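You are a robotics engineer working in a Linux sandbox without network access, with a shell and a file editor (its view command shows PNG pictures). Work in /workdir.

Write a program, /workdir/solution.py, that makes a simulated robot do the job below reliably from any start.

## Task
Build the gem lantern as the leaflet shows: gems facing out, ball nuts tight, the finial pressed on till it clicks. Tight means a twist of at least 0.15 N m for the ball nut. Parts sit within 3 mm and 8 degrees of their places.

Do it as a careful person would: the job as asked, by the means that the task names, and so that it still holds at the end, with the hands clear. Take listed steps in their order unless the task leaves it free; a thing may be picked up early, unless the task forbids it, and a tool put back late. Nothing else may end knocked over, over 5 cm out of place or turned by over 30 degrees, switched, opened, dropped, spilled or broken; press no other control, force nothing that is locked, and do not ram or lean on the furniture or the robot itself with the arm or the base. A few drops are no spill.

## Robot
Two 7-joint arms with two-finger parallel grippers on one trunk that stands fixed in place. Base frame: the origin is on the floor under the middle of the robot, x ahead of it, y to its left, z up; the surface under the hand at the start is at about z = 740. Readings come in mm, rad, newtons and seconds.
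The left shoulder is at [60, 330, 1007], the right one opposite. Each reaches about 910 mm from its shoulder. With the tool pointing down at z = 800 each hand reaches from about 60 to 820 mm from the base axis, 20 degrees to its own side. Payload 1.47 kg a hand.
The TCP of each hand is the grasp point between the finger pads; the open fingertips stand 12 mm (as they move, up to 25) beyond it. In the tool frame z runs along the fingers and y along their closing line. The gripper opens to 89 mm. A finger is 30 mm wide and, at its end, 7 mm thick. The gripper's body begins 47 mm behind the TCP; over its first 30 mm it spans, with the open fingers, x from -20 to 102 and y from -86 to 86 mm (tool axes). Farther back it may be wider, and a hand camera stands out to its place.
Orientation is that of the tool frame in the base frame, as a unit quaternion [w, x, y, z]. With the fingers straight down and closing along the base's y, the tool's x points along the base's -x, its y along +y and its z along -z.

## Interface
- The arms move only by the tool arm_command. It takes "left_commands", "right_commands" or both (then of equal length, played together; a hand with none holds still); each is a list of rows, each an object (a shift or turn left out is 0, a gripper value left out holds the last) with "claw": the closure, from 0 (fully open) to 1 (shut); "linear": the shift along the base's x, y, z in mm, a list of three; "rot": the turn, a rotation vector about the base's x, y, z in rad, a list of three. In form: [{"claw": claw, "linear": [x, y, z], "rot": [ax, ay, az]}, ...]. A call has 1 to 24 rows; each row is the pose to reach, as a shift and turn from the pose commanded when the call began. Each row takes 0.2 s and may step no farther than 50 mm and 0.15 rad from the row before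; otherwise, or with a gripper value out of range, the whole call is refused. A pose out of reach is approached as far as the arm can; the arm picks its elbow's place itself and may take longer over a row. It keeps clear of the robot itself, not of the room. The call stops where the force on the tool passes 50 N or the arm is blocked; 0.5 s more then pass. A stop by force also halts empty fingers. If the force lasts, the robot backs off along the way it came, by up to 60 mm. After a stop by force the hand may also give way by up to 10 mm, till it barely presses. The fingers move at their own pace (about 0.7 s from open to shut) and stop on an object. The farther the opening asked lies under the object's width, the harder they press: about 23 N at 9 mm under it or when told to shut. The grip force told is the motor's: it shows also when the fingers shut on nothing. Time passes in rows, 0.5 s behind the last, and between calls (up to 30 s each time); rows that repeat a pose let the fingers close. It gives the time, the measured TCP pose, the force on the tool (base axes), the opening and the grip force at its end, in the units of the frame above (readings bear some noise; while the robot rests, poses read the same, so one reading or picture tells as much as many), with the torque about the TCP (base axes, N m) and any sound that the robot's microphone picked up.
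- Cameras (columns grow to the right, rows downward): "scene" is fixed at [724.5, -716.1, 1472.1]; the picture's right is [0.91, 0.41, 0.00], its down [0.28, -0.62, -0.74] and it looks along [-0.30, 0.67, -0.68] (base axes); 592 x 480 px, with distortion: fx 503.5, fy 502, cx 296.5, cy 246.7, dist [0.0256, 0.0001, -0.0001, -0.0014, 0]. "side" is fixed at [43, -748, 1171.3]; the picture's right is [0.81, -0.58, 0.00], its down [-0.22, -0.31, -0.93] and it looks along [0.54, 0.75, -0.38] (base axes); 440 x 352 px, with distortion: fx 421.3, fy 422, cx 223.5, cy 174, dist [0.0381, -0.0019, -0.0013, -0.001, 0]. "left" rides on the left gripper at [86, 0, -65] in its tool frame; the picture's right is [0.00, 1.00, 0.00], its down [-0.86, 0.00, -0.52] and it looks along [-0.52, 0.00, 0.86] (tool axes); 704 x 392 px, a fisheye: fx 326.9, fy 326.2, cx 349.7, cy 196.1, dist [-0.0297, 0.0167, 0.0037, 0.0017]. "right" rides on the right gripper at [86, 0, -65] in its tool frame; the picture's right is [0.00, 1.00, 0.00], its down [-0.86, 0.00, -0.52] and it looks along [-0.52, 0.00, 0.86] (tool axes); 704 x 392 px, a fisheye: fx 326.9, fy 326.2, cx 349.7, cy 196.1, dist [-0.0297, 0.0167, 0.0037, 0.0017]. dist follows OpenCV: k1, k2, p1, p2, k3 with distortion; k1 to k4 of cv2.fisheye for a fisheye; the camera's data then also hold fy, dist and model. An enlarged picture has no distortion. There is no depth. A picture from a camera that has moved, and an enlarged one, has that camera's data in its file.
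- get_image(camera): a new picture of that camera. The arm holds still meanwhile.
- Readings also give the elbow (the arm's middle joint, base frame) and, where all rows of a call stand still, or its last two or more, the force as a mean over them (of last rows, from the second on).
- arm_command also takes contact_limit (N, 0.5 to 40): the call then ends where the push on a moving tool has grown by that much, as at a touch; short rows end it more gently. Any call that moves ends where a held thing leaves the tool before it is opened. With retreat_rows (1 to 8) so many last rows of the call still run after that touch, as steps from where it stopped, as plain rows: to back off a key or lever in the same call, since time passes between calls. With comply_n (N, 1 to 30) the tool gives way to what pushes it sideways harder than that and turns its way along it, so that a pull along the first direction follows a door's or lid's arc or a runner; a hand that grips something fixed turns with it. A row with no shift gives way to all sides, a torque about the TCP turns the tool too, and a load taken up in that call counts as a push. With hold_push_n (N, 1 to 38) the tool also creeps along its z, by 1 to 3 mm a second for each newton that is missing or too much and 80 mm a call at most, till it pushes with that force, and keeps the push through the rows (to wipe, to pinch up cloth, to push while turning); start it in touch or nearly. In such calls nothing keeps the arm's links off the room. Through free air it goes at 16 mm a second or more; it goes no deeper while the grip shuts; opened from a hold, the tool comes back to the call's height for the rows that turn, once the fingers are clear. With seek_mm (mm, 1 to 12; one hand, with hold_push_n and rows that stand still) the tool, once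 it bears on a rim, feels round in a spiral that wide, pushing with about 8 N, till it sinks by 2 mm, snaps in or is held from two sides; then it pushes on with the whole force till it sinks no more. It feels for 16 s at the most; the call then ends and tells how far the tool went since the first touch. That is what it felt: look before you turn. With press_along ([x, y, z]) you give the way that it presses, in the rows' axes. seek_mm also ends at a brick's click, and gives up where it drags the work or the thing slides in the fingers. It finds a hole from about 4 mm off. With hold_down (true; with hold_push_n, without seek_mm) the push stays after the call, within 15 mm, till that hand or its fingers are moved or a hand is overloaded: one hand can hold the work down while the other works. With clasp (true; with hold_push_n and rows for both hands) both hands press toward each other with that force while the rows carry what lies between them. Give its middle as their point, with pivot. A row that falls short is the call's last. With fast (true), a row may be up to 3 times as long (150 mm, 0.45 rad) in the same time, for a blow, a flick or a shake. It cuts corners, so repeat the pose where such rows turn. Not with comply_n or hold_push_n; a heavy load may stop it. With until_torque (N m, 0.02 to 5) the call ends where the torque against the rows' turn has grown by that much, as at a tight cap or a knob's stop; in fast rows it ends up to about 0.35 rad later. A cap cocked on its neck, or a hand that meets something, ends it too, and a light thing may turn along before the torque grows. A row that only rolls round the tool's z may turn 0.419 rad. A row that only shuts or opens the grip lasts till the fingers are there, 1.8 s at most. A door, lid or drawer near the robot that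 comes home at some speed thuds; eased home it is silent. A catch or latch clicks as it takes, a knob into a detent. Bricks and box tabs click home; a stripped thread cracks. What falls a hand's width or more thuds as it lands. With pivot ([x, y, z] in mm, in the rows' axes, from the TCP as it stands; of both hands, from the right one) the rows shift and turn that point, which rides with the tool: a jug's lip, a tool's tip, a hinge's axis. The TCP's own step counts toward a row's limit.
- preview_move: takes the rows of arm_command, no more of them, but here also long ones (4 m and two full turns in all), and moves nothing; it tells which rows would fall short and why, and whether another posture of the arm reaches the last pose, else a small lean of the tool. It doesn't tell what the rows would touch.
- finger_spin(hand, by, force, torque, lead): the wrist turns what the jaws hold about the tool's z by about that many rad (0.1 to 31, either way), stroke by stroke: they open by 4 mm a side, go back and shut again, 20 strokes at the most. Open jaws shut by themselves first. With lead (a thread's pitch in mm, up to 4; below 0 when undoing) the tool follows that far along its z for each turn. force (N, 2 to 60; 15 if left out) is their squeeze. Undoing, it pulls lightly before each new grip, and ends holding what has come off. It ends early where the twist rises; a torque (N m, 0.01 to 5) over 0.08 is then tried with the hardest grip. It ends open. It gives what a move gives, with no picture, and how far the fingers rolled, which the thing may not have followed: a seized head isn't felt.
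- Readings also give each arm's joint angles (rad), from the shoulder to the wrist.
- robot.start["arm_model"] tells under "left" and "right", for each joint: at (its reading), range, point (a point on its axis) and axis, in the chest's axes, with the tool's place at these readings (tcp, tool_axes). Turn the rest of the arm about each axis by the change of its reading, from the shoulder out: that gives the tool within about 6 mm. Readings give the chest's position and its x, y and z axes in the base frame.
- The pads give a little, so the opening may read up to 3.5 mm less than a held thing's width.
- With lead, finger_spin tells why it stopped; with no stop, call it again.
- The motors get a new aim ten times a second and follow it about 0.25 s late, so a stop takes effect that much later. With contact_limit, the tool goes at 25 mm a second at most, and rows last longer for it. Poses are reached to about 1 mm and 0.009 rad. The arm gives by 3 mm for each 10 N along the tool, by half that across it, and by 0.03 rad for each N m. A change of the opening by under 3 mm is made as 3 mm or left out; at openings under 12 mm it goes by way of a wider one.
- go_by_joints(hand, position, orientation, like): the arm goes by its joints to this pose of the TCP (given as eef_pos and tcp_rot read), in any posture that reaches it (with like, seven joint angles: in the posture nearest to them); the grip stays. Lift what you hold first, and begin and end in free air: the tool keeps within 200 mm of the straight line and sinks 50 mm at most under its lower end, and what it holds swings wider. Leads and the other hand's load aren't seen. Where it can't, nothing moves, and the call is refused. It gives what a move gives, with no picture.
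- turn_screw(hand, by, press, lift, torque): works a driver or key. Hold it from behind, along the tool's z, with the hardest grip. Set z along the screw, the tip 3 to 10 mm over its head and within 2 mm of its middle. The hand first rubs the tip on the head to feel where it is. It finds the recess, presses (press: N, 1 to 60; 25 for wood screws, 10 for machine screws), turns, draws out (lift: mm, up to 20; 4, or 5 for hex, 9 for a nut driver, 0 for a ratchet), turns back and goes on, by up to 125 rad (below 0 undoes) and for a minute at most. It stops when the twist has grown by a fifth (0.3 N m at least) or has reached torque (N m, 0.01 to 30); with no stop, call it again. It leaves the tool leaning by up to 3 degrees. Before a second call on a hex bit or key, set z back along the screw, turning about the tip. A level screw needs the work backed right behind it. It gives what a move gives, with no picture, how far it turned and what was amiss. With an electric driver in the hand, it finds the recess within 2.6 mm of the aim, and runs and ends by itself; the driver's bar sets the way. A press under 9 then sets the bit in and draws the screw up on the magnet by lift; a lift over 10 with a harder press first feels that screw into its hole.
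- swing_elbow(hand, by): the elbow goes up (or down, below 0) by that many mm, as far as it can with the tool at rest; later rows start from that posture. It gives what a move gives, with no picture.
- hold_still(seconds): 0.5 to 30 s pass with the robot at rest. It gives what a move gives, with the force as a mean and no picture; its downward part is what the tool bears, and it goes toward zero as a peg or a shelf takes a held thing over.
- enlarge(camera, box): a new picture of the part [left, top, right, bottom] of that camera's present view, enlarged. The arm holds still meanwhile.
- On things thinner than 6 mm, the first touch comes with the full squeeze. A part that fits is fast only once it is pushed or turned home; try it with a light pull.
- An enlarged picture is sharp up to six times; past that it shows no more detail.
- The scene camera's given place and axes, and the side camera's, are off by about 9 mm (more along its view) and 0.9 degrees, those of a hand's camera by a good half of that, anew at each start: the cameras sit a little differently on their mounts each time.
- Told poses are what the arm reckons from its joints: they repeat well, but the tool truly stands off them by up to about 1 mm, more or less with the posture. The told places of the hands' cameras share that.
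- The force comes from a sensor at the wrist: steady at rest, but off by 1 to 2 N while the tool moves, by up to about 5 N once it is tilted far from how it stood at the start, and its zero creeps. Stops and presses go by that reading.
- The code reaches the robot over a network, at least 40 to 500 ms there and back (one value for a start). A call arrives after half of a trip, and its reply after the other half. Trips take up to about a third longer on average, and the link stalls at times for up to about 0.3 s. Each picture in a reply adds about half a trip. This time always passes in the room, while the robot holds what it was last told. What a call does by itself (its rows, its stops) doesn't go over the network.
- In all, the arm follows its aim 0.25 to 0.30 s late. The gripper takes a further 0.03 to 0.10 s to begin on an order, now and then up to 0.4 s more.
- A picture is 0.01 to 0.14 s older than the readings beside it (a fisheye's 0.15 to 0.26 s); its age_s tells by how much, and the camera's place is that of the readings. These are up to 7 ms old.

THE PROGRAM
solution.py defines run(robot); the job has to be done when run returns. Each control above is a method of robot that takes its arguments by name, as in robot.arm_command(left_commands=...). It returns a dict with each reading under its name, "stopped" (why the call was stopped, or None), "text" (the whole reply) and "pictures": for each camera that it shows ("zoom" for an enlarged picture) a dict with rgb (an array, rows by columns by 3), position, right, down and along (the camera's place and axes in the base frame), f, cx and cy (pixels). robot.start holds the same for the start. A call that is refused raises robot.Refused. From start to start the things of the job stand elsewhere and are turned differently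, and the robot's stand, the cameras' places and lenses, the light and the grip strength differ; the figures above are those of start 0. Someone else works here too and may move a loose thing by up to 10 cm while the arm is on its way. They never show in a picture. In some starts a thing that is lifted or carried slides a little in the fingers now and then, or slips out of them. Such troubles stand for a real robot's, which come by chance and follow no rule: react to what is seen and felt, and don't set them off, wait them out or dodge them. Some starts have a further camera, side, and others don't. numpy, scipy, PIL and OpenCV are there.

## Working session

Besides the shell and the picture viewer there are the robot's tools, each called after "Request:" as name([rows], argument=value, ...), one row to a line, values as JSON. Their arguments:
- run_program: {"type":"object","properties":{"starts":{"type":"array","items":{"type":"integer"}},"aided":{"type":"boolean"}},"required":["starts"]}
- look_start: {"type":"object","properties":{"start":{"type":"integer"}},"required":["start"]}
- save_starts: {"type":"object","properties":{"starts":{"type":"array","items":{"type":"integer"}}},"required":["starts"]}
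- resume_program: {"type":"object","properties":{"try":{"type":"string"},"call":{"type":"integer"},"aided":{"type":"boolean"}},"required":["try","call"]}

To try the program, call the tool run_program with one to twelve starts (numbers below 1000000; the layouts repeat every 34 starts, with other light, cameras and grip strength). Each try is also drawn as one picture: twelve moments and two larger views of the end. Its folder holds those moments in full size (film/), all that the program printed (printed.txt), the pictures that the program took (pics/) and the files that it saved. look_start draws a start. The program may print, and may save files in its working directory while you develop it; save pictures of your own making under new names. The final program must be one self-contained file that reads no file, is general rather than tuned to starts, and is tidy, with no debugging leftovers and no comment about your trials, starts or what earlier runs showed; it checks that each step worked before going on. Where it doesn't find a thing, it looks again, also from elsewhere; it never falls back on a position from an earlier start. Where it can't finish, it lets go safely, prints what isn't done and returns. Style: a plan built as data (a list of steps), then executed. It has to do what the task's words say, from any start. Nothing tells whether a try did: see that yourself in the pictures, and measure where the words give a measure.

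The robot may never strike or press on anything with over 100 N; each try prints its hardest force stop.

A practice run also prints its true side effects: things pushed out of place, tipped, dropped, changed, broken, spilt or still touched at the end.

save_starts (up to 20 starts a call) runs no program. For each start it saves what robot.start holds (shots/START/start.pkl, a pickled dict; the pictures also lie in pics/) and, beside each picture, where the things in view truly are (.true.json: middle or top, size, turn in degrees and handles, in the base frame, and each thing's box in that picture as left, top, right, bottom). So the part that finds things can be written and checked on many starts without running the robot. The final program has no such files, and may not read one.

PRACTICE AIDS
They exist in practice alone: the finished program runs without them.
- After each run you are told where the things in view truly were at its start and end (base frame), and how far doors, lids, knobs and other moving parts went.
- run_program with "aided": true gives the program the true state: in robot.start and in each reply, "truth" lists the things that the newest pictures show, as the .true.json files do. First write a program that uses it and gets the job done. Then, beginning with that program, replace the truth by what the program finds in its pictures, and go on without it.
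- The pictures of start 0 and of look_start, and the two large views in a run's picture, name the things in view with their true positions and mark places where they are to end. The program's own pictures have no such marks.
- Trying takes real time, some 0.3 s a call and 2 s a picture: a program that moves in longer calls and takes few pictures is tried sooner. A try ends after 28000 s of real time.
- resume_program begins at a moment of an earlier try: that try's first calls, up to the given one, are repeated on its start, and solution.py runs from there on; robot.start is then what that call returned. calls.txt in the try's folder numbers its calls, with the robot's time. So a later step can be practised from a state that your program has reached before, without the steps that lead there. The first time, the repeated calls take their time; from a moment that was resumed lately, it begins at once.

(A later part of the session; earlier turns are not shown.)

```bash
cd /workdir && cat src/c_hand.py src/d_scene.py
```

```text
# ---------------------------------------------------------------- hands

DOWN = turn(y=180)
CAMERA = shift(86.27, 0, -64.38) @ turn(y=-31.14) @ turn(z=90)
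FULL_OPENING = 88.8


class Trouble(Exception):
    """A step did not go as it should."""


def tool_frame(position, yaw, pitch=0.0):
    """At yaw 0 the camera is on the robot's side; pitch raises the camera."""
    return shift(*position) @ turn(z=yaw) @ turn(y=pitch) @ DOWN


def fingertip(opening):
    """How far the fingertips stand beyond the TCP."""
    return float(np.sqrt(55 ** 2 - (opening / 2 - 9.035) ** 2) - 30.04)


def fingers(opening):
    tip, solids = fingertip(opening), []
    for side in (-1, 1):
        for half, inner, outer, end in ((14.5, 0.1, 2.5, tip - 1.15), (15.25, 1.9, 7.5, tip), (8.4, 5, 13.9, tip - 12)):
            rim = ((half, tip - 36), (half, end - 1), (half - 1, end))
            solids.append(Convex([(way * x, side * (opening / 2 + y), z)
                                  for way in (-1, 1) for x, z in rim for y in (inner, outer)], creases=False))
    return Shape(solids)


@functools.cache
def jaws(opening):
    """The fingers with their knuckles and the housing: what the hand's own camera sees of it."""
    tip, half = fingertip(opening), opening / 2
    knuckle = ((half + 2, -36), (half + 16, -40), (half + 53, -64), (half + 50, -85), (half / 2, -75))
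    return Shape([
        *fingers(opening).solids,
        *(Convex([(x, side * y, tip + z) for x in (-14, 14) for y, z in knuckle]) for side in (-1, 1)),
        Convex([(way * x, y, z) for way in (-1, 1) for y in (-52, 52) for x, z in ((26, -46), (38, -150))])])


@functools.cache
def gripper(opening):
    """The whole hand, with its wrist and camera."""
    return Shape([
        *jaws(opening).solids, lathe([(42, -150), (50, -280)], sides=12), block([-57, -33], [-16, 16], [-118, -80]),
        Convex([(x, y, z) for y in (-13, 13) for x, z in ((35, -126), (35, -112), (75, -77), (97, -64), (110, -84))])])


class Hand:
    """One arm, with its gripper and camera."""

    def __init__(self, robot, name, readings):
        self.robot, self.name, self.readings = robot, name, readings
        model = readings["arm_model"][name]
        self.shoulder = np.add(readings["chest position"], model["point"][1])
        self.side = np.sign(self.shoulder[1])
        self.roll_sense = -np.sign(np.dot(model["axis"][6], model["tool_axes"][2]))
        self.lens = readings["pictures"][name]
        self.mount = np.eye(4)
        self.calibrated, self.grasp, self.heard = False, None, ""
        self.table = np.zeros(2, np.float32)

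    def call(self, control, **arguments):
        try:
            reply = getattr(self.robot, control)(**arguments)
        except self.robot.Refused as refusal:
            raise Trouble(f"{control} was refused: {refusal}") from refusal
        self.readings.update(reply)
        self.heard += reply["text"].partition("heard:")[2]
        if self.slipped:
            raise Trouble(f"the {self.grasp.thing.kind.name} slipped out of the fingers")
        return reply

    def command(self, rows, **options):
        return self.call("arm_command", **{self.name + "_commands": rows}, **options)

    @property
    def pose(self):
        frame = shift(*self.readings[self.name + "_eef_pos"])
        frame[:3, :3] = Rotation.from_quat(np.roll(self.readings[self.name + "_tcp_rot"], -1)).as_matrix()
        return frame

    @property
    def opening(self):
        return self.readings[self.name + "_gripper_width"]

    @property
    def force(self):
        return np.array(self.readings[self.name + "_ft_force"])

    @property
    def joints(self):
        return self.readings[self.name + "_joint angles"]

    @property
    def slipped(self):
        return bool(self.grasp) and self.opening < self.grasp.width - 5

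    def winding(self, frame, near=180.0):
        """The tool's yaw from the arm's heading. The wrist cannot turn through 0 or 360."""
        swing = self.swing(frame)
        yaw = heading(-(turn(*-swing) @ frame)[:3, 0])
        return near + wrap(yaw - heading(frame[:3, 3] - self.shoulder) - near)

    @staticmethod
    def swing(frame):
        axis = np.cross([0, 0, -1], frame[:3, 2])[:2]
        return axis / max(norm(axis), 1e-9) * (180 - lean(frame))

    def reach_left(self, frame):
        """How far the arm is from being stretched or folded up with the tool at this frame."""
        arm = apply(inverse(frame), self.shoulder) + [0, 0, 247]
        span = np.hypot(norm(arm[:2]) - 76, arm[2])
        return min(648 - span, span - 150)

    def raised(self, frame, by):
        """The frame raised by that much, or as far as the arm reaches."""
        rises = [rise for rise in np.arange(by, 0, -4) if self.reach_left(shift(z=rise) @ frame) > 6]
        return shift(z=max(rises, default=0)) @ frame

    def stations(self, goals):
        """The present pose and the goals as rows of position, swing and unwound yaw."""
        roll = 180 + self.roll_sense * np.degrees(self.joints[6])
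        rows, near = [], roll
        for frame in [self.pose, *goals]:
            if not rows or norm(frame[:3, 0] - last[:3, 0]) > 0.3:
                winding = self.winding(frame, 180 if rows else roll)
            else:
                winding = self.winding(frame, near)
            rows.append([*frame[:3, 3], *self.swing(frame), winding + heading(frame[:3, 3] - self.shoulder)])
            last, near = frame, winding
        return np.array(rows)

    def path(self, goals, step=46.0, since=0):
        """Frames 0.2 s apart that lead through the goals, easing in and out of each."""
        frames, stations = [], self.stations(goals)[since:]
        for a, b in zip(stations, stations[1:]):
            count = int(1.5 * max(norm(b[:3] - a[:3]) / step, norm(b[3:] - a[3:]) / 7.5)) + 1
            for t in np.arange(1, count + 1) / count:
                s = a + (b - a) * t * t * (3 - 2 * t)
                frames.append(shift(*s[:3]) @ turn(*s[3:5]) @ turn(z=s[5]) @ DOWN)
        return frames

    def rows(self, frames, origin):
        return [{"linear": (f[:3, 3] - origin[:3, 3]).tolist(),
                 "rot": Rotation.from_matrix(f[:3, :3] @ origin[:3, :3].T).as_rotvec().tolist()} for f in frames]

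    def move(self, *goals, step=46.0):
        # An elbow that has sunk behind the shoulder would go round it, till the first joint is at its stop.
        if self.joints[1] < -0.4 and abs(self.joints[2]) > 0.4 and self.miss(goals[-1]) > 100:
            self.call("swing_elbow", hand=self.name, by=200)
        frames, origin = self.path(goals, step), self.pose
        for k in range(0, len(frames), 22):
            reply = self.command(self.rows(frames[k:k + 22], origin))
            origin = frames[k:k + 22][-1]
            if not reply["stopped"] and 5 < self.miss(origin) < 45:
                note(" again", (origin - self.pose)[:3, 3], self.miss(origin))
                reply = self.command(self.rows(self.path([origin], step), self.pose))
            if reply["stopped"] or self.miss(origin) > 15:
                raise Trouble(f"the {self.name} arm stopped short: {reply['stopped'] or 'out of reach'}")

    def miss(self, frame):
        return norm(self.pose[:3, 3] - frame[:3, 3]) + 200 * norm(self.pose[:3, 0] - frame[:3, 0])

    def feel(self, goal, limit, step):
        """Goes straight to a goal until the push has grown by limit; tells whether it did."""
        origin = self.pose
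        way, swing = goal[:3, 3] - origin[:3, 3], Rotation.from_matrix(goal[:3, :3] @ origin[:3, :3].T).as_rotvec()
        count = int(max(norm(way), 100 * norm(swing)) / step) + 1
        for k in range(0, count, 24):
            rows = [{"linear": (way * i / count).tolist(), "rot": (swing * i / count).tolist()}
                    for i in range(1, min(24, count - k) + 1)]
            if self.command(rows, contact_limit=limit)["stopped"]:
                return True
        return False

    def unwind(self):
        """Takes the usual posture for a tool that points down near the shoulder."""
        self.call("go_by_joints", hand=self.name, position=self.readings[self.name + "_eef_pos"],
                  orientation=self.readings[self.name + "_tcp_rot"], like=[-0.6, -0.5, 0, 2.3, 0, 1.35, -0.6])

    def open_to(self, opening):
        self.command([{"claw": float(np.clip(1 - opening / FULL_OPENING, 0, 1))}])

    def settle(self):
        self.call("hold_still", seconds=0.5)

    def look(self, points):
        """An enlarged picture that takes in the points, as far as the camera sees them."""
        seen = apply(inverse(self.pose @ CAMERA @ self.mount), points)
        angle = np.arctan2(norm(seen[:, :2]), seen[:, 2])
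        angle *= 1 + sum(k * angle ** (2 * i + 2) for i, k in enumerate(self.lens["dist"]))
        pixels = [self.lens["cx"], self.lens["cy"]] + seen[:, :2] * (self.lens["f"] * angle / norm(seen[:, :2]))[:, None]
        size = np.array(self.lens["rgb"].shape[1::-1])
        low = np.clip(pixels.min(0) - 6, [100, 0], size - [160, 60])
        high = np.clip(pixels.max(0) + 6, low + 60, size - [100, 0])
        picture = self.call("enlarge", camera=self.name, box=[*low.tolist(), *high.tolist()])["pictures"]["zoom"]
        told = shift(*picture["position"])
        told[:3, :3] = Rotation.from_matrix(np.column_stack([picture[k] for k in ("right", "down", "along")])).as_matrix()
        view = View(picture, told @ self.mount, self.table)
        view.tool = told @ inverse(CAMERA)
        view.cover = [(jaws(round(self.opening)), view.tool)]
        return view

    def calibrate(self):
        """Finds how the camera sits on its mount, from pictures of the fingers; tells whether it did."""
        sightings = []
        for opening in (18, FULL_OPENING):
            self.open_to(opening)
            shape = fingers(self.opening)
            view = self.look(apply(self.pose, np.vstack([1.25 * shape.corners, [0, 0, 45]])))
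            view.cover = []
            sightings.append(Sighting(view, shape, lambda x: np.eye(4), camera=lambda x: CAMERA @ nudge(x), shade=1))
        x = search(sightings, np.zeros(6), (0, 15, 1), (1, 15, 1), (2, 24, 2))
        x, share = fit(sightings, x, [4, 4, 4, 0.5, 0.5, 0.5], (2, 1.6, 1, 0.6, 0.4, 0.4, 0.3))
        if share > 0.62:
            self.mount, self.calibrated = nudge(x), True
        return self.calibrated

    def learn_table(self, views):
        """Takes the commonest green in these pictures as the table's colour in this camera."""
        green = np.vstack([view.chroma[::6, ::6].reshape(-1, 2) for view in views])
        green = green[(green[:, 0] < -0.07) & (green.sum(1) < -0.18)]
        for _ in range(3):
            green = green[norm(green - np.median(green, 0)) < 0.1]
        self.table[:] = np.median(green, 0)


# ---------------------------------------------------------------- the table and what is on it

CELL = 2.0
GRID = np.stack(np.meshgrid(np.arange(-100, 1200, CELL), np.arange(-800, 800, CELL), indexing="ij"), -1)
MIDDLE = np.array([480.0, -30.0])


def cells(points):
    at = np.round((points[..., :2] - GRID[0, 0]) / CELL).astype(int)
    return np.clip(at[..., 0], 0, GRID.shape[0] - 1), np.clip(at[..., 1], 0, GRID.shape[1] - 1)


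def footprint(solids, frame, origin=GRID[0, 0], size=GRID.shape[:2]):
    mask = np.zeros(size, np.uint8)
    for solid in solids:
        at = (apply(frame, solid.corners)[:, 1::-1] - origin[::-1]) * 16 / CELL
        cv2.fillConvexPoly(mask, cv2.convexHull(at.astype(np.int32)), 1, shift=4)
    return mask


def grown(image, by):
    size = 2 * int(round(by / CELL)) + 1
    return cv2.dilate(image, cv2.getStructuringElement(cv2.MORPH_ELLIPSE, (size, size)))


def clutter(views):
    """A plan of the table: 0 where some picture sees it bare, 1 where none does."""
    points = np.dstack([GRID, np.full(GRID.shape[:2], TABLE + 8)])
    least = np.ones(GRID.shape[:2], np.float32)
    for view in views:
        least = np.fmin(least, norm(view.hues(points)))
    return np.clip((least - 0.05) / 0.07, 0, 1)


class Room:
    """The heights of the things, widened by three margins."""
    MARGINS = (2, 6, 14)

    def __init__(self, cover):
        top = np.zeros(GRID.shape[:2], np.float32)
        for shape, frame in cover:
            for solid in shape.solids:
                at = np.nonzero(footprint([solid], frame))
                planes, levels = solid.planes @ inverse(frame), apply(frame, solid.corners)[:, 2]
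                up = planes[planes[:, 2] > 0.05]
                roof = (-(GRID[at] @ up[:, :2].T + up[:, 3]) / up[:, 2]).min(1)
                top[at] = np.maximum(top[at], np.clip(roof, levels.min(), levels.max()))
        self.maps = [np.maximum(grown(top, margin) + margin / 2, TABLE) for margin in self.MARGINS]

    def around(self, points):
        """The widest margin that the points keep from all things; 0 if they meet one."""
        at = cells(points)
        return max([m for m, top in zip(self.MARGINS, self.maps) if np.all(points[..., 2] > top[at])], default=0)


def hue_shares(views, points, cover):
    """For each hue, the share of the points that show it."""
    hues = np.vstack([view.hues(points[None])[0][view.shows(points, cover)] for view in views])
    nearest = norm(hues[:, None] - np.array(list(HUES.values()))).argmin(1)
    return {hue: np.sum(nearest == k) / max(len(nearest), 1) for k, hue in enumerate(HUES)}


def core(shape):
    """Points spread through a shape's largest solid."""
    corners = max((solid.corners for solid in shape.solids), key=lambda c: np.ptp(c, axis=0).prod())
    return np.vstack([corners.mean(0) + k * (corners - corners.mean(0)) for k in (0.3, 0.5, 0.7)])


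def moved(thing):
    """A thing's frame by parameters: a shift, a turn about the vertical, and turns about its own x and y."""
    pivot = shift(*thing.middle)
    local = inverse(pivot) @ thing.frame
    return lambda x: shift(*x[:3]) @ pivot @ turn(z=x[3]) @ local @ turn(*x[4:6])


class Scene:
    """Where the things are."""

    def __init__(self, shoulders):
        self.things = [Thing(kind, turn(z=90), lost=True) for kind in STOCK]
        self.base = self.things[STOCK.index(BASE)]
        for kind, (part, slots) in RACKED.items():
            self.things += [Thing(part, turn(z=90) @ slot, self.things[STOCK.index(kind)]) for slot in slots]
        self.within_reach = np.min([norm(GRID - s[:2]) for s in shoulders], 0) < 1000
        self.within_reach &= (GRID[..., 0] > 150) & (np.abs(GRID[..., 1]) < 640)
        self.bare = np.zeros(GRID.shape[:2], np.uint8)

    @property
    def lantern(self):
        return [self.base, *self.riders(self.base)]

    def riders(self, carrier):
        return [thing for thing in self.things if thing.on is carrier]

    def loose(self, kind):
        return [thing for thing in self.things if thing.kind is kind and thing.on is not self.base and thing.known]

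    def occupant(self, seat):
        place = self.base.frame @ seat.frame
        parts = [t for t in self.riders(self.base) if t.kind is seat.kind and t.known]
        return next((part for part in parts if norm((part.frame - place)[:3, 3]) < 15), None)

    def cover(self, *but):
        return [(t.kind.shape, t.frame) for t in self.things if t.known and t not in but]

    def put(self, thing, frame):
        """Gives a thing a new frame; what it carries goes along."""
        for rider in self.riders(thing):
            rider.frame = frame @ inverse(thing.frame) @ rider.frame
        thing.frame = frame

    def carry(self, thing, frame, on):
        """Notes that the robot has taken a thing elsewhere; its old place is bare now."""
        if not thing.on:
            self.bare |= grown(footprint(thing.kind.shape.solids, thing.frame), 8)
        self.put(thing, frame)
        thing.on = on

    def lose(self, thing):
        """Marks a thing as lost, and with it the rack that may have taken it along."""
        for each in (thing, thing.on or thing):
            each.lost = True

    def missing(self):
        return [thing.kind.name for thing in self.things if thing.lost]

    def measure(self, thing, views, span=5.0, level=0.0):
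        """Fits a thing to the views. Gives its frame, and the share of its outline that was found.

        It may be off by span to the side, and by level in height.
        """
        kind, upright, cover = thing.kind, lean(thing.frame) < 20, self.cover(thing)
        sightings = [Sighting(view, kind.shape, moved(thing), cover, shade=kind.shade) for view in views]
        step = max(1.0, span / 6)
        swing = np.degrees(step / max(norm(thing.corners[:, :2] - thing.middle[:2]).max(), 15)) * 1.5
        round_, leaning = upright and kind.period < 45, upright and kind is PANE
        x = search(sightings, np.zeros(6), (0, span, step), (1, span, step), (3, 0 if round_ else 3 * swing, swing),
                   (4, 4 * leaning * (span > 4), 2))
        spread = [5, 5, level, 0 if round_ else 10, 2 * leaning, 0]
        x, share = fit(sightings, x, spread, (1.5 * step, 1.2, 0.8, 0.5, 0.4))
        return moved(thing)(x), share

    def proposals(self, kind, plan):
        """The frames at which the kind's footprint stands out most in the plan."""
        found, shape = [], kind.shape
        for rest in kind.rests:
            period = 360 if lean(rest) > 20 else kind.period if kind.period >= 90 else 1
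            yaws = np.arange(-45, 46, 3) if kind is LEAFLET else np.arange(0, period, min(15, 360 / kind.shape.radius))
            size = 2 * int((norm(apply(rest, kind.shape.corners)[:, :2]).max() + 12) / CELL) + 1
            best, best_yaw = np.full(plan.shape, -1.0), np.zeros(plan.shape)
            for yaw in yaws:
                inside = footprint(shape.solids, turn(z=yaw) @ rest, np.full(2, -CELL * (size // 2)), (size, size))
                rim = grown(inside, 8) - grown(inside, 2)
                response = cv2.filter2D(plan, -1, (inside / inside.sum() - rim / rim.sum()).astype(np.float32))
                best_yaw[response > best] = yaw
                best = np.maximum(best, response)
            peaks = np.nonzero((best == ndimage.maximum_filter(best, 15)) & (best > 0.3) & self.within_reach)
            found += [(best[at], shift(*GRID[at], TABLE) @ turn(z=best_yaw[at]) @ rest) for at in zip(*peaks)]
        return sorted(found, key=lambda entry: -entry[0])

    def clearest(self, trial, views, but):
        """The three views that show a thing best."""
        points, cover = apply(trial.frame, core(trial.kind.shape)), self.cover(*but)
        clear = [(view.shows(points, cover).mean(), view) for view in views]
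        clear.sort(key=lambda entry: norm(entry[1].frame[:3, 3] - trial.middle) / (entry[0] + 0.01) ** 2)
        return [view for part, view in clear[:3] if part > 0.4 * clear[0][0]]

    def judge(self, thing, frame, views):
        """How well the views agree with a lost thing at this frame, and its better frame."""
        kind, trial = thing.kind, Thing(thing.kind, frame)
        views = self.clearest(trial, views, [thing])
        if not views:
            return 0.0, frame
        shares = hue_shares(views, apply(frame, core(kind.shape)), self.cover())
        colour = sum(shares[hue] for hue in kind.hues) * (2 if kind is PANE else 1)
        if colour < 0.3:
            return 0.0, frame
        fits = [self.measure(trial, [view]) for view in views]
        frame = max(fits, key=lambda entry: entry[1])[0]
        for rider in self.riders(thing):
            fits.append(self.measure(Thing(rider.kind, frame @ inverse(thing.frame) @ rider.frame), views[:1]))
        return np.mean([share for _, share in fits]) * min(1.0, colour + 0.3), frame

    def find(self, thing, views, plan):
        """Looks for a lost thing where it was, and wherever no known thing stands."""
        kind, plan = thing.kind, plan.copy()
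        for shape, frame in self.cover():
            plan[grown(footprint(shape.solids, frame), 2) > 0] = 0
        judged = [(*self.judge(thing, thing.frame, views), 0.6)] if thing.frame[2, 3] > 0 else []
        for response, frame in self.proposals(kind, plan)[:8]:
            if self.riders(thing):
                frame = frame @ turn(z=-round(heading((inverse(thing.frame) @ frame)[:3, 0]) / kind.period) * kind.period)
            if all(response > score * earlier for score, _, earlier in judged):
                judged.append((*self.judge(thing, frame, views), response))
        note(kind.name, [(round(s, 2), round(r, 2), f[:2, 3].round().tolist(), round(lean(f))) for s, f, r in judged if s > 0])
        score, frame, response = max(judged, key=lambda entry: entry[0] * entry[2], default=(0, None, 0))
        if score * response > 0.2:
            if norm(frame[:3, 3] - thing.frame[:3, 3]) > 15:
                thing.on = None
            self.put(thing, frame)
            thing.lost = False

    def update(self, views):
        """Looks for all lost things in new views of the table."""
        plan = clutter(views)
        self.bare = (plan < 0.5).astype(np.uint8)
        for thing in self.things:
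            if thing.lost:
                self.find(thing, views, plan)
        for pane in self.loose(PANE):
            if not pane.hue:
                points = apply(pane.frame, [[x, 0, z] for x in range(-30, 31, 6) for z in (50, 60, 70, 80, 90)])
                pane.hue = max(PANE.hues, key=hue_shares(views, points, self.cover(pane)).get)

    def free_spots(self, radius):
        """Places on the bare table with room around them, the roomiest in the robot's middle first."""
        free = self.bare.copy()
        for shape, frame in self.cover():
            free[footprint(shape.solids, frame) > 0] = 0
        room = CELL * cv2.distanceTransform(free, cv2.DIST_L2, 5) - radius
        worth = np.where(room > 12, np.minimum(room, 55) - 0.25 * norm(GRID - MIDDLE), -np.inf)
        while worth.max() > -np.inf:
            spot = GRID[np.unravel_index(worth.argmax(), worth.shape)]
            worth[norm(GRID - spot) < 60] = -np.inf
            yield spot
```

```bash
cd /workdir && cat src/e_grasp.py src/g_plan.py src/y_note.py
```

```text
# ---------------------------------------------------------------- choosing grasps

PITCHES = (0, 15, 30, 45, 55, -15, -35, -45)
CROWDING = {0: np.inf, 2: 3.0, 6: 0.7, 14: 0.0}


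@dataclass
class Seat:
    """A part's place. It enters its mates depth above there, and is clear of them at hover."""
    kind: Kind
    frame: np.ndarray
    depth: float = 0.0
    hover: float = 25.0
    mates: tuple = ()
    hue: str = None

    @property
    def spins(self):
        """The turns about its own axis that leave the part as good in this seat."""
        if self.kind is BASE:
            return [0]
        return range(0, 360, self.kind.period if self.kind.period > 30 else 15)


@dataclass
class Grasp:
    hand: Hand
    thing: Thing
    in_hand: np.ndarray
    width: float
    cost: float = 0.0
    taken_at: np.ndarray = None

    @property
    def tool(self):
        return self.thing.frame @ inverse(self.in_hand)

    @property
    def opening(self):
        return min(self.width + 16, FULL_OPENING)

    def rise(self, tool):
        """How far the open hand has to rise from this frame to be well clear of the thing."""
        tips = apply(tool, jaws(round(self.opening)).corners)[:, 2].min()
        return apply(tool @ self.in_hand, self.thing.kind.shape.corners)[:, 2].max() + 25 - tips

    @property
    def above(self):
        return self.hand.raised(self.tool, self.rise(self.tool))


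def strain(hand, tool, rise):
    """How ill the arm can take a pose and rise from it; infinite if it cannot."""
    reach = min(hand.reach_left(tool) - 3, hand.reach_left(shift(z=rise) @ tool))
    if reach < 7 or lean(tool) < 120:
        return np.inf
    twist = abs(hand.winding(tool) - 180)
    return 5 * np.exp(-reach / 20) + 2 * (twist / 148) ** 4 + (180 - lean(tool)) / 15 if twist < 148 else np.inf


def crowding(room, tool, openings):
    return CROWDING[room.around(apply(tool, np.vstack([gripper(round(w)).skin for w in openings])))]


def holds(thing):
    """The ways to hold a thing as it stands or lies: its frame in the tool's, and the grip."""
    upright = lean(thing.frame) < 20
    for grip in GRIPS[thing.kind]:
        point = apply(thing.frame, [0, grip.off_middle, grip.height])
        room_below = grip.height - grip.floor if upright else min(point[2] - TABLE - 1.5, 12)
        for way, pitch in itertools.product(grip.ways, PITCHES):
            closing = thing.frame[:3, :3] @ unit(way)
            if abs(closing[2]) < 0.12:
                level = turn(z=heading(closing) - 90) @ turn(x=np.degrees(np.arcsin(closing[2])))
                sine, cosine = np.sin(np.radians(pitch)), np.cos(np.radians(pitch))
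                aside = 12.5 * sine
                depth = (room_below - abs(sine) * (15.25 - abs(aside))) / cosine
                tool = shift(*point) @ level @ turn(y=pitch) @ DOWN @ shift(aside, 0, depth - fingertip(grip.width))
                if depth > 1.5:
                    yield inverse(tool) @ thing.frame, grip


def grasps(hands, thing, room):
    """The grasps that the arms can take, best first."""
    found = []
    for (in_hand, grip), hand in itertools.product(holds(thing), hands):
        grasp = Grasp(hand, thing, in_hand, grip.width)
        grasp.cost = strain(hand, grasp.tool, grasp.rise(grasp.tool))
        if grasp.cost < np.inf:
            grasp.cost += crowding(room, grasp.tool, (grip.width, grasp.opening))
        if grasp.cost < np.inf:
            found.append(grasp)
    return sorted(found, key=lambda grasp: grasp.cost)


def best_setting(grasp, seat, origin, room):
    """The cost of the best way to set a part in a seat with this grasp, and its turn there."""
    hand, best, winding = grasp.hand, (np.inf, 0), grasp.hand.winding(grasp.tool)
    for spin in seat.spins:
        tool = origin @ seat.frame @ turn(z=spin) @ inverse(grasp.in_hand)
        cost = strain(hand, tool, max(seat.hover, grasp.rise(tool) - 8))
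        if cost < best[0]:
            cost += abs(hand.winding(tool) - winding) / 400
            cost += 0.6 * (1 - hand.side * tool[1, 0] + 0.3 * hand.side * tool[1, 2]) if seat.mates else 0
        if cost < best[0]:
            best = min(best, (cost + crowding(room, tool, (grasp.width, grasp.width + 10)), spin))
    return best


def best_transfer(options, seat, origin, room):
    """Of these grasps, the one that takes its thing straight to a seat best, after its cost."""
    best = (np.inf, None)
    for grasp in options:
        if grasp.cost < best[0]:
            cost = grasp.cost + best_setting(grasp, seat, origin, room)[0]
            if cost < best[0]:
                best = (cost, grasp)
    return best


def stopovers(kind, scene):
    """Seats on the bare table, in each way that a part of this kind can rest there."""
    for spot in itertools.islice(scene.free_spots(norm(kind.shape.corners[:, :2]).max() + 5), 4):
        for rest in kind.rests:
            for yaw in (0,) if lean(rest) < 20 else (0, 90, 180, 270):
                yield Seat(kind, shift(*spot, TABLE) @ turn(z=yaw) @ rest)


def best_stopover(options, scene, room, onward, limit=np.inf):
    """The best of these grasps to take its thing to a stopover, and the stopover.

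    onward gives the cost of going on with the thing as it stands there. Together they stay under limit.
    """
    best = (None, None)
    for stopover in stopovers(options[0].thing.kind, scene) if options else ():
        cost, grasp = best_transfer(options, stopover, np.eye(4), room)
        if cost < limit:
            cost += onward(Thing(stopover.kind, stopover.frame))
        if cost < limit:
            best, limit = (grasp, stopover), cost
    return best


def next_transfer(hands, seat, scene):
    """The grasp to go on with to fill a seat, and the stopover if the part cannot go there directly."""
    options = [hand.grasp for hand in hands if hand.grasp]
    room, lantern = Room(scene.cover(*(grasp.thing for grasp in options))), scene.base.frame
    if not options:
        for thing in scene.loose(seat.kind):
            options += grasps(hands, thing, Room(scene.cover(thing))) if thing.hue == seat.hue else []
        options.sort(key=lambda grasp: grasp.cost)
    cost, direct = best_transfer(options, seat, lantern, room)
    grasp, stopover = None, None
    if cost > 8 + 5 * (seat.kind is FINIAL) and seat.kind is not PANE:
        grasp, stopover = best_stopover(
            options, scene, room, lambda thing: 2 + best_transfer(grasps(hands, thing, room), seat, lantern, room)[0], cost)
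    note("plan", seat.kind.name, cost, (grasp or direct) and (grasp or direct).hand.name, stopover and stopover.frame[:2, 3])
    return grasp or direct, stopover


# ---------------------------------------------------------------- the plan

SEATS = [Seat(HOLDER, shift(z=18), 5, 30, (BASE,)),
         Seat(CANDLE, shift(z=22.5), 27.5, 53, (HOLDER,)),
         *(Seat(POST, shift(x, y, 14), 114.3, 139, (BASE,)) for x, y in RODS),
         *(Seat(PANE, turn(z=90 * k) @ shift(0, 44, 18), 96, 133, (POST,), hue) for k, hue in enumerate(2 * PANE.hues)),
         Seat(TOP, shift(z=114), 14.3, 39, (BASE, POST)),
         *(Seat(NUT, shift(x, y, 119), 9.3, 34, (BASE, TOP)) for x, y in RODS),
         Seat(DOME, shift(z=127), 6, 36, (TOP,)),
         Seat(FINIAL, shift(z=162), 9, 34, (DOME,))]

FASTENINGS = {NUT: ("tighten", Builder.tighten), FINIAL: ("press home", Builder.press)}

PLAN = [("find the things", Builder.find_things, ()),
        ("bring the base within reach", Builder.fetch_base, ()),
        ("make room around the base", Builder.make_room, ()),
        *((f"{verb} a {seat.kind.name}", action, (seat,)) for seat in SEATS
          for verb, action in [("fit", Builder.fit_part), FASTENINGS.get(seat.kind, (None, None))] if action),
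        ("take the hands away", Builder.withdraw, ())]
TRIES = 4


def carry_out(builder, action, arguments):
    """Does one step, trying again after a trouble; gives the last trouble if it stays undone."""
    for attempt in range(TRIES):
        try:
            if attempt:
                builder.recover()
            return action(builder, *arguments)
        except Trouble as trouble:
            note("TROUBLE", builder.hands[0].readings["t"], trouble)
            last = trouble
    return last


def run(robot):
    builder = Builder(robot)
    for k, (name, action, arguments) in enumerate(PLAN):
        trouble = carry_out(builder, action, arguments)
        if trouble:
            print(f"Could not {name}: {trouble}.")
            print("Not done:", "; ".join(step[0] for step in PLAN[k:-1]) or name)
            carry_out(builder, Builder.withdraw, ())
            return
    print("The lantern is built.")


NOTE = []
def note(*a):
    np.set_printoptions(precision=2, suppress=True, linewidth=200)
    NOTE.append(' '.join(str(round(float(v),2)) if isinstance(v,(float,np.floating)) else str(v) for v in a).replace('np.float64','').replace('np.float32',''))
_DBG=[0]
def debug(sights,x):
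    ims={}
    for s in sights:
        im=ims.setdefault(id(s.view),s.view.rgb[...,::-1].copy())
        for p in s.sample(x)[1]: cv2.circle(im,(int(round(p[0]*16)),int(round(p[1]*16))),12,(0,0,255),-1,cv2.LINE_AA,4)
    _DBG[0]+=1; NOTE[-1]+=' d%03d'%_DBG[0]
    cv2.imwrite('d%03d.jpg'%_DBG[0],np.hstack([cv2.resize(m,(704*m.shape[1]//m.shape[0],704)) for m in ims.values()]))
```

```bash
cd /workdir && cat src/f_build.py
```

```text
# ---------------------------------------------------------------- building

HIGH = 1046.0
LOOKOUTS = np.array([(380, 400), (540, 420), (700, 380), (680, 120), (530, 110), (370, 110)])
LOOKOUT_SHIFTS = ((0, 0), (-45, -70), (-20, 60))
WIDE = np.array([[x, y, 100] for x in (-80, 80) for y in (-64, 40)])
PECKS = [np.zeros(3), *circle(0.9, 0, sides=6), *circle(1.8, 0, sides=10)]
BUILT = Shape([block([-62, 62], [-62, 62], [0, 146])])
SLACK = {NUT: 7.8, FINIAL: 7, DOME: 4, POST: 2.3}


def swept(frames, points):
    frames = np.array(frames)
    return np.einsum("fij,pj->fpi", frames[:, :3, :3], points) + frames[:, None, :3, 3]


class Builder:
    def __init__(self, robot):
        readings = dict(robot.start)
        self.hands = [Hand(robot, name, readings) for name in ("left", "right")]
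        self.scene = Scene([hand.shoulder for hand in self.hands])
        self.shifts = itertools.cycle(LOOKOUT_SHIFTS)
        self.parallax = np.zeros(3)
        self.latest = None

    @property
    def clicked(self):
        return any(sound in hand.heard for hand in self.hands for sound in ("snap", "click"))

    def other(self, hand):
        return self.hands[hand is self.hands[0]]

    # -------- getting about

    def route(self, hand, goal):
        """Goals that lead over the things to a goal, no higher than they have to."""
        points, load = gripper(round(hand.opening)).skin[::3], hand.grasp and hand.grasp.thing
        if load:
            part = apply(hand.grasp.in_hand, load.kind.shape.skin)
            points = np.vstack([points, part, part + [0, 0, 10]])
        room, start = Room(self.scene.cover(load)), hand.pose

        def raised(frame, level):
            return hand.raised(frame, level - frame[2, 3])

        def drawn_in(frame, by):
            return shift(*-by * unit(heading(frame[:3, 3] - hand.shoulder))) @ frame

        for margin, inward, level in itertools.product((14, 6), (0, 70, 140), np.arange(goal[2, 3], 1150, 20)):
            goals = [raised(start, level), raised(goal, level)]
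            if inward:
                goals[1:1] = [raised(drawn_in(start, inward), level), raised(drawn_in(goal, inward), level)]
            frames = hand.path(goals, 25, since=1)
            if room.around(swept(frames, points)) >= margin and min(map(hand.reach_left, frames)) > 3:
                return [*goals, goal]
        raise Trouble(f"no free way for the {hand.name} hand")

    def travel(self, hand, goal):
        """Takes the working hand to a goal; the idle one gives way if it has to."""
        if abs(hand.joints[2]) > 1.7:
            self.park(hand)
            hand.unwind()
        goals, idle = self.route(hand, goal), self.other(hand)
        frames, corners = hand.path(goals), gripper(round(FULL_OPENING)).corners
        gap = cKDTree(apply(idle.pose, corners)).query(swept(frames, corners))[0].min()
        if gap < 90 or min((frame[1, 3] - idle.pose[1, 3]) * hand.side for frame in frames) < 60:
            self.park(idle)
        hand.move(*goals)

    def park(self, hand):
        goal = tool_frame([330, 520 * hand.side, HIGH], 180)
        if norm(goal[:3, 3] - hand.pose[:3, 3]) > 10:
            hand.move(*self.route(hand, goal))

    def watch(self, hand):
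        """Puts the idle hand where its camera sees the lantern from the side."""
        room, base, options = Room(self.scene.cover()), self.scene.base.frame, []
        busy = cKDTree(apply(self.other(hand).pose, gripper(round(FULL_OPENING)).skin))
        for bearing, distance in itertools.product(hand.side * np.arange(60, 141, 10), (350, 390)):
            eye = base[:3, 3] + distance * unit(bearing) + [0, 0, 330]
            tool = tool_frame(eye, bearing + 180, -28) @ shift(*-CAMERA[:3, 3])
            slant = abs(wrap(bearing - heading(base[:3, 0]), 90))
            cost = strain(hand, tool, 0) + crowding(room, tool, [FULL_OPENING]) + distance / 100
            cost += 20 * (busy.query(apply(tool, gripper(round(FULL_OPENING)).corners))[0].min() < 70)
            options.append((cost + abs(abs(bearing) - 100) / 25 + abs(slant - 27) / 15, len(options), tool))
        tool = min(options)[2]
        if norm(tool[:3, 3] - hand.pose[:3, 3]) > 30 or norm(tool[:3, 0] - hand.pose[:3, 0]) > 0.1:
            hand.move(*self.route(hand, tool))
        if hand.opening < 80:
            hand.open_to(FULL_OPENING)

    # -------- looking

    def survey(self):
        """Looks for the lost things from above, each time from other places."""
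        views, lookouts = [], LOOKOUTS + next(self.shifts)
        for hand in self.hands:
            self.park(hand)
        for hand in [hand for hand in self.hands if not hand.grasp]:
            own = []
            hand.open_to(FULL_OPENING)
            for x, y in lookouts:
                hand.move(tool_frame([x, y * hand.side, HIGH], 180, 15))
                hand.settle()
                if hand.calibrated or hand.calibrate():
                    own.append(hand.look(apply(hand.pose @ CAMERA, WIDE)))
            self.park(hand)
            if not own:
                raise Trouble(f"the {hand.name} camera does not show its fingers clearly")
            hand.learn_table(own)
            views += own
        self.scene.update(views)

    def locate(self, hand, thing, span, views=()):
        """Measures a thing from close by, also in earlier views; it counts as lost if it is not there."""
        hand.settle()
        views = [*views, hand.look(thing.corners)]
        frame, share = self.scene.measure(thing, views, span, level=1.5 * (span < 5))
        note("see", thing.kind.name, hand.name, frame[:3, 3], (frame - thing.frame)[:3, 3], lean(frame), share)
        debug([Sighting(view, thing.kind.shape, lambda x: frame, self.scene.cover(thing)) for view in views[-1:]], None)
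        if share < 0.45:
            self.scene.lose(thing)
            raise Trouble(f"the {thing.kind.name} is no longer where it was")
        self.scene.put(thing, frame)

    def look_at_face(self, grasp):
        """A view of a pane from the side that its gems should be on."""
        hand, pane = grasp.hand, grasp.thing
        for aside in (85, 65, 45):
            goal = hand.raised(shift(*aside * pane.frame[:3, 1]) @ grasp.above, 25)
            if hand.reach_left(goal) > 6:
                self.travel(hand, goal)
                hand.settle()
                return hand.look(pane.corners)
        raise Trouble("the pane's face cannot be seen")

    def align(self, hand, seat, spin, close):
        """Measures the held part against the lantern with both cameras; gives the tool's seated frame."""
        grasp, base, witness = hand.grasp, self.scene.base, self.other(hand)
        part, target = grasp.thing, base.frame @ seat.frame @ turn(z=spin)
        mouth = apply(target, [0, 0, seat.depth])
        kinds = seat.mates if close else (*seat.mates, BASE, TOP)
        guides = [thing for thing in self.scene.lantern if thing.kind in kinds and thing is not part]
        points = np.vstack([apply(hand.pose @ grasp.in_hand, part.kind.shape.corners), base.corners])
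        if close:
            across = apply(target, part.kind.shape.corners)[:, :2] - mouth[:2]
            points = mouth + np.array([[*(xy + 14 * xy / norm(xy)), z] for xy in across for z in (-22, 32)])
        hand.settle()
        own, side = hand.look(points), witness.look(points)
        side.cover.append((gripper(round(hand.opening)), own.tool))
        pivot, pads = shift(*mouth), shift(z=fingertip(hand.opening) - 12)

        def lantern(x):
            return shift(*x[0:3]) @ pivot @ turn(*x[3:6]) @ inverse(pivot)

        def in_hand(x):
            return pads @ nudge(x[6:12]) @ inverse(pads) @ grasp.in_hand

        def sightings(thing, place):
            cover = self.scene.cover(thing, part) + [(part.kind.shape, own.tool @ grasp.in_hand)] * (thing is not part)
            return [Sighting(view, thing.kind.shape, place, cover, camera, thing.kind.shade, 600 if close else 300)
                    for view, camera in ((own, None), (side, lambda x: shift(*x[12:15]) @ side.frame))]

        held = sightings(part, lambda x: own.tool @ in_hand(x))
        fixed = [sightings(t, lambda x, t=t: lantern(x) @ t.frame) for t in guides]
        by_own, by_side = [pair[0] for pair in fixed], [pair[1] for pair in fixed]
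        x, twist, tilt = np.zeros(15), 2 if seat.kind.period in (30, 90) else 0, 0.1 if seat.kind is NUT else 3
        if close:
            x[12:15] = self.parallax
            spread = [1, 1, 1, 0, 0, 0.1, 0.5, 0.2, 0.5, 0.1, 0.1 * tilt, 0.1 * twist, 1, 1, 1]
        else:
            across = 12 + int(abs(side.frame[1, 0]) > abs(side.frame[0, 0]))
            x = search(by_own, x, (0, 5, 0.8), (1, 5, 0.8))
            x, _ = fit(by_own, x, [3, 3, 0, 0, 0, 2] + [0] * 9)
            x = search(by_side, x, (across, 8, 0.8), (14, 8, 0.8))
            x, _ = fit(by_side, x, [0] * 12 + [3, 3, 3])
            x = search(held, x, (6, 10, 0.8), (8, 14, 0.8), (10, 4 * tilt, 1.5))
            spread = [3, 3, 3, 0.2, 0.2, 2, 3, 0.5, 3, 0.3, tilt, twist, 3, 3, 3]
        x, _ = fit(held + by_own + by_side, x, spread)
        shares = [fit(group, x, [1e-3] * 15, (0.4,))[1] for group in (held, held[1:], by_own, by_side)]
        note(" close" if close else " align", x, np.array(shares))
        debug(held + by_own + by_side, x)
        if not close and shares[3] < 0.35:
            self.scene.lose(base)
            raise Trouble("the lantern is no longer where it was")
        if not close and shares[0] < 0.45:
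            raise Trouble(f"the {part.kind.name} is not seen in the fingers")
        grasp.in_hand, self.parallax = in_hand(x), x[12:15]
        if not close:
            self.scene.put(base, shift(*x[:2]) @ pivot @ turn(z=x[5]) @ inverse(pivot) @ base.frame)
        return lantern(x) @ target @ inverse(own.tool @ grasp.in_hand) @ hand.pose

    # -------- handling

    def reach_for(self, grasp):
        """Brings the open fingers round a thing, by eye."""
        hand, thing = grasp.hand, grasp.thing
        hand.open_to(grasp.opening)
        views = [self.look_at_face(grasp)] if thing.kind is PANE else []
        self.travel(hand, grasp.above)
        self.locate(hand, thing, 10, views)
        note(" gems", [Sighting(v, GEMS, lambda x: thing.frame).strength(None) for v in views]) if views else None
        if views and Sighting(views[0], GEMS, lambda x: thing.frame).strength(None) < 0.11:
            thing.frame = thing.frame @ turn(z=180)
            raise Trouble("the pane's gems are on its other side")
        hand.move(shift(z=-15) @ grasp.above)
        if hand.feel(shift(z=3) @ grasp.tool, 5, 4):
            hand.move(grasp.above)
            raise Trouble(f"the fingers met something on their way to the {thing.kind.name}")
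        self.locate(hand, thing, 3, views)
        hand.move(grasp.tool)

    def take(self, grasp):
        hand = grasp.hand
        self.reach_for(grasp)
        hand.open_to(grasp.width - 10)
        note(" grip", hand.opening, hand.force, hand.readings[hand.name + "_grasp_force"], 180 - lean(hand.pose))
        if not -4 < hand.opening - grasp.width < 2.5:
            hand.open_to(grasp.opening)
            raise Trouble(f"the fingers did not close on the {grasp.thing.kind.name}")
        hand.grasp = self.latest = grasp
        grasp.taken_at = hand.pose

    def let_go(self, hand):
        """Opens the hand and lifts it off the part."""
        grasp, hand.grasp = hand.grasp, None
        hand.open_to(hand.opening + 12)
        hand.move(hand.raised(hand.pose, grasp.rise(hand.pose)))

    def set_down(self, hand, seat):
        """Puts the held part on the table."""
        grasp = hand.grasp
        cost, spin = best_setting(grasp, seat, np.eye(4), Room(self.scene.cover(grasp.thing)))
        if cost == np.inf:
            raise Trouble(f"no way to put the {seat.kind.name} down")
        frame = seat.frame @ turn(z=spin)
        seated = frame @ inverse(grasp.in_hand)
        self.travel(hand, shift(z=seat.hover) @ seated)
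        if not hand.feel(shift(z=-6) @ seated, 3, 1.5) or hand.pose[2, 3] > seated[2, 3] + 15:
            raise Trouble(f"the {seat.kind.name} did not come to rest on the table")
        note(" set", seat.kind.name, (hand.pose - seated)[:3, 3])
        self.scene.carry(grasp.thing, frame, None)
        self.let_go(hand)
        self.locate(hand, grasp.thing, 10)

    def fetch(self, seat):
        """Gives the hand that holds the part for a seat, in a grasp that takes it there."""
        for _ in range(4):
            grasp, stopover = next_transfer(self.hands, seat, self.scene)
            if not grasp:
                break
            if not grasp.hand.grasp:
                self.take(grasp)
            if not stopover:
                return grasp.hand
            self.set_down(grasp.hand, stopover)
        raise Trouble(f"no {seat.kind.name} can be taken to its place")

    def approach(self, hand, seat, spin):
        """Brings the held part just over its seat, by eye; gives the tool's seated frame."""
        grasp, hover, corners = hand.grasp, shift(z=seat.hover), seat.kind.shape.corners
        place = self.scene.base.frame @ seat.frame @ turn(z=spin)
        self.travel(hand, hover @ place @ inverse(grasp.in_hand))
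        self.scene.carry(grasp.thing, place, self.scene.base)
        self.watch(self.other(hand))
        for _ in range(3):
            seated = self.align(hand, seat, spin, close=False)
            miss = apply(hover @ seated @ grasp.in_hand, corners) - apply(hand.pose @ grasp.in_hand, corners)
            hand.move(hover @ seated)
            if norm(miss).max() < 4:
                break
        if hand.feel(shift(z=seat.depth + 8) @ seated, 4, 4):
            raise Trouble(f"the {seat.kind.name} met something above its place")
        return self.align(hand, seat, spin, close=True)

    def lead_in(self, hand, seat, seated):
        """Sets one corner of a pane in its groove and slides it home there, so the other finds room."""
        in_hand = hand.grasp.in_hand
        for x, z, tilt in ((-1.5, 6, 4), (-1.5, -0.8, 4), (1.3, -0.8, 4), (1.0, -5, 0), (0, -9, 0)):
            met = hand.feel(seated @ in_hand @ shift(x, 0, seat.depth + z) @ turn(y=tilt) @ inverse(in_hand), 4, 1)
            if met:
                note("  lead met", x, z, hand.force)
            if met and x < 1.2:
                return

    def lower(self, hand, seat, seated):
        """Feels the part down into its seat, trying beside the spot wherever it bears on a rim."""
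        levels = {seat.depth + 4: 2, seat.depth + 1.5: 1, max(seat.depth - 4, 0): 0.7, 7: 4, -4: 0.7}
        for k, aside in enumerate(PECKS):
            line, height = shift(*aside) @ seated, hand.pose[2, 3] - seated[2, 3]
            if k:
                hand.move(shift(z=2.5) @ hand.pose, shift(z=height + 2) @ line)
            for level, step in sorted(levels.items(), reverse=True):
                if level < height and hand.feel(shift(z=level) @ line, 5, step):
                    hand.move(shift(z=-1.5) @ hand.pose)
                    break
            note("  down", seat.kind.name, aside[:2], (hand.pose - seated)[:3, 3], hand.force)
            if hand.pose[2, 3] < seated[2, 3] + SLACK.get(seat.kind, 3):
                return
        raise Trouble(f"the {seat.kind.name} did not go in")

    # -------- steps

    def find_things(self):
        for hand in self.hands:
            hand.move(shift(z=max(0, HIGH - hand.pose[2, 3])) @ hand.pose)
        for _ in LOOKOUT_SHIFTS:
            self.survey()
            if not self.scene.missing():
                return
        raise Trouble("not found: " + ", ".join(self.scene.missing()))

    def fetch_base(self):
        """Draws the base in a little, if the arm at the racks does not reach over all of it."""
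        base, racks = self.scene.base, self.scene.loose(PANE_RACK)
        hand = min(self.hands, key=lambda hand: norm(hand.shoulder - racks[0].middle))
        stations = np.vstack([square(44, 180), circle(44, 229, sides=4)])

        def reach(step):
            return min(hand.reach_left(tool_frame(point + step, 0)) for point in apply(base.frame, stations))

        if reach(0) > 25:
            return
        room, options = Room(self.scene.cover(base)), []
        plinth = apply(base.frame, Shape(BASE.shape.solids[:1]).skin) + [0, 0, 4]
        for length, way in itertools.product(range(6, 160, 8), range(0, 360, 10)):
            step = length * unit(way)
            margins = [room.around(plinth + part * step) for part in np.arange(1, 0, -20 / length)]
            if min(margins) >= 6:
                worth = 3 * min(reach(step), 40) + 2 * margins[0] - length
                options.append((reach(step) < 10, -worth, length, way))
        *_, length, way = min(options)
        note("base", reach(0), length, way, reach(length * unit(way)))
        seat = Seat(BASE, shift(*length * unit(way)) @ base.frame)
        _, grasp = best_transfer(grasps(self.hands, base, room), seat, np.eye(4), room)
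        if not grasp:
            raise Trouble("the base is out of reach")
        self.take(grasp)
        hand, there = grasp.hand, shift(*length * unit(way)) @ grasp.tool
        hand.move(shift(z=6) @ grasp.tool, shift(z=6) @ there, shift(z=-1) @ there, step=6)
        self.scene.carry(base, there @ grasp.in_hand, None)
        self.let_go(hand)
        self.locate(hand, base, 10)

    def make_room(self):
        """Moves the things aside that the fingers could not get at beside the built lantern."""
        scene = self.scene
        for thing in [thing for kind in (NUT, DOME, FINIAL) for thing in scene.loose(kind)]:
            built = Room([*scene.cover(thing), (BUILT, scene.base.frame)])

            def hardship(trial):
                return min((grasp.cost for grasp in grasps(self.hands, trial, built)), default=np.inf)

            if norm(thing.middle - scene.base.middle) < 220 and hardship(thing) == np.inf:
                room = Room(scene.cover(thing))
                grasp, stopover = best_stopover(grasps(self.hands, thing, room), scene, room, hardship)
                note("room", thing.kind.name, thing.middle, stopover and stopover.frame[:2, 3])
                if grasp:
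                    self.take(grasp)
                    self.set_down(grasp.hand, stopover)

    def fit_part(self, seat):
        """Sets a part in its seat, unless it has come to be there, and sees that it is."""
        if self.latest and self.latest.hand.grasp or not self.scene.occupant(seat):
            hand = self.fetch(seat)
            grasp = hand.grasp
            for each in self.hands:
                each.heard = ""
            _, spin = best_setting(grasp, seat, self.scene.base.frame, Room(self.scene.cover(grasp.thing)))
            seated = self.approach(hand, seat, spin)
            if seat.kind is PANE:
                self.lead_in(hand, seat, seated)
            self.lower(hand, seat, seated)
            if seat.kind in (NUT, FINIAL):
                grasp.thing.frame = shift(z=hand.pose[2, 3] - seated[2, 3]) @ grasp.thing.frame
            self.let_go(hand)
        else:
            self.travel(self.latest.hand, self.latest.above)
        self.inspect(self.latest.hand, self.latest.thing)

    def inspect(self, hand, part):
        """Sees that a part of the lantern is where it belongs."""
        place = part.frame
        self.locate(hand, part, 3)
        miss, part.frame = norm((part.frame - place)[:3, 3]), place
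        if miss > 6:
            self.scene.lose(part)
            raise Trouble(f"the {part.kind.name} is not in its place")

    def upright_grasp(self, seat):
        """The best grasp from straight above on the part in a seat; an empty seat is filled first."""
        if not self.scene.occupant(seat) or self.latest.hand.grasp:
            self.fit_part(seat)
        part = self.scene.occupant(seat)
        options = [g for g in grasps(self.hands, part, Room(self.scene.cover(part))) if lean(g.tool) > 175]
        if not options:
            raise Trouble(f"the {seat.kind.name} is out of reach")
        return min(options, key=lambda g: g.cost + 0.5 * (g.hand is not self.latest.hand)
                   + 0.3 * norm(g.tool[:3, 0] - g.hand.pose[:3, 0]))

    def tighten(self, seat):
        """Runs a nut down its rod till the twist rises, and sees that it lies on the top."""
        grasp = self.upright_grasp(seat)
        hand, nut, tight = grasp.hand, grasp.thing, False
        self.reach_for(grasp)
        for _ in range(6):
            reply = hand.call("finger_spin", hand=hand.name, by=15, force=15, torque=0.25, lead=0.8)
            note("spin", reply["text"].split("chest axes")[1].split("\n", 1)[-1].replace("\n", " | "))
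            self.locate(hand, nut, 4)
            if tight := "rose to the torque" in reply["text"]:
                break
            hand.move(shift(*(nut.frame - hand.pose @ grasp.in_hand)[:3, 3]) @ hand.pose)
        hand.move(hand.raised(hand.pose, grasp.rise(hand.pose)))
        place = self.scene.base.frame @ seat.frame
        note(" nut z", (nut.frame - place)[:3, 3])
        if not tight or nut.frame[2, 3] > place[2, 3] + 3:
            raise Trouble("the nut is not tight on the top")
        nut.frame = place

    def press(self, seat):
        """Takes the finial from above and pushes it down, a little harder each time, till it is heard to click."""
        grasp = self.upright_grasp(seat)
        hand = grasp.hand
        if not self.clicked:
            self.take(grasp)
            rest, start = hand.force, hand.pose
            for _ in range(14):
                push = hand.force - rest
                note("press", push, (hand.pose - start)[:3, 3], hand.heard[:6], hand.opening)
                if self.clicked or push[2] > 34 or hand.pose[2, 3] < start[2, 3] - 9:
                    break
                hand.command([{"linear": [0.25 * push[0], 0.25 * push[1], -3]}] * 2)
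            self.let_go(hand)
        else:
            self.travel(hand, grasp.above)
        self.inspect(hand, grasp.thing)
        if not self.clicked:
            raise Trouble("the finial does not click")

    def withdraw(self):
        """Parks the hands; what one still holds goes back to where it was taken."""
        for hand in self.hands:
            if hand.grasp and not hand.slipped:
                self.travel(hand, hand.raised(hand.grasp.taken_at, 50))
                hand.feel(hand.grasp.taken_at, 3, 2)
                self.let_go(hand)
            hand.grasp = None
        for hand in self.hands:
            self.park(hand)

    def recover(self):
        """Gets ready for another try after a trouble."""
        for hand in self.hands:
            if hand.slipped:
                self.scene.lose(hand.grasp.thing)
                hand.grasp = None
        if self.scene.missing():
            self.survey()
```

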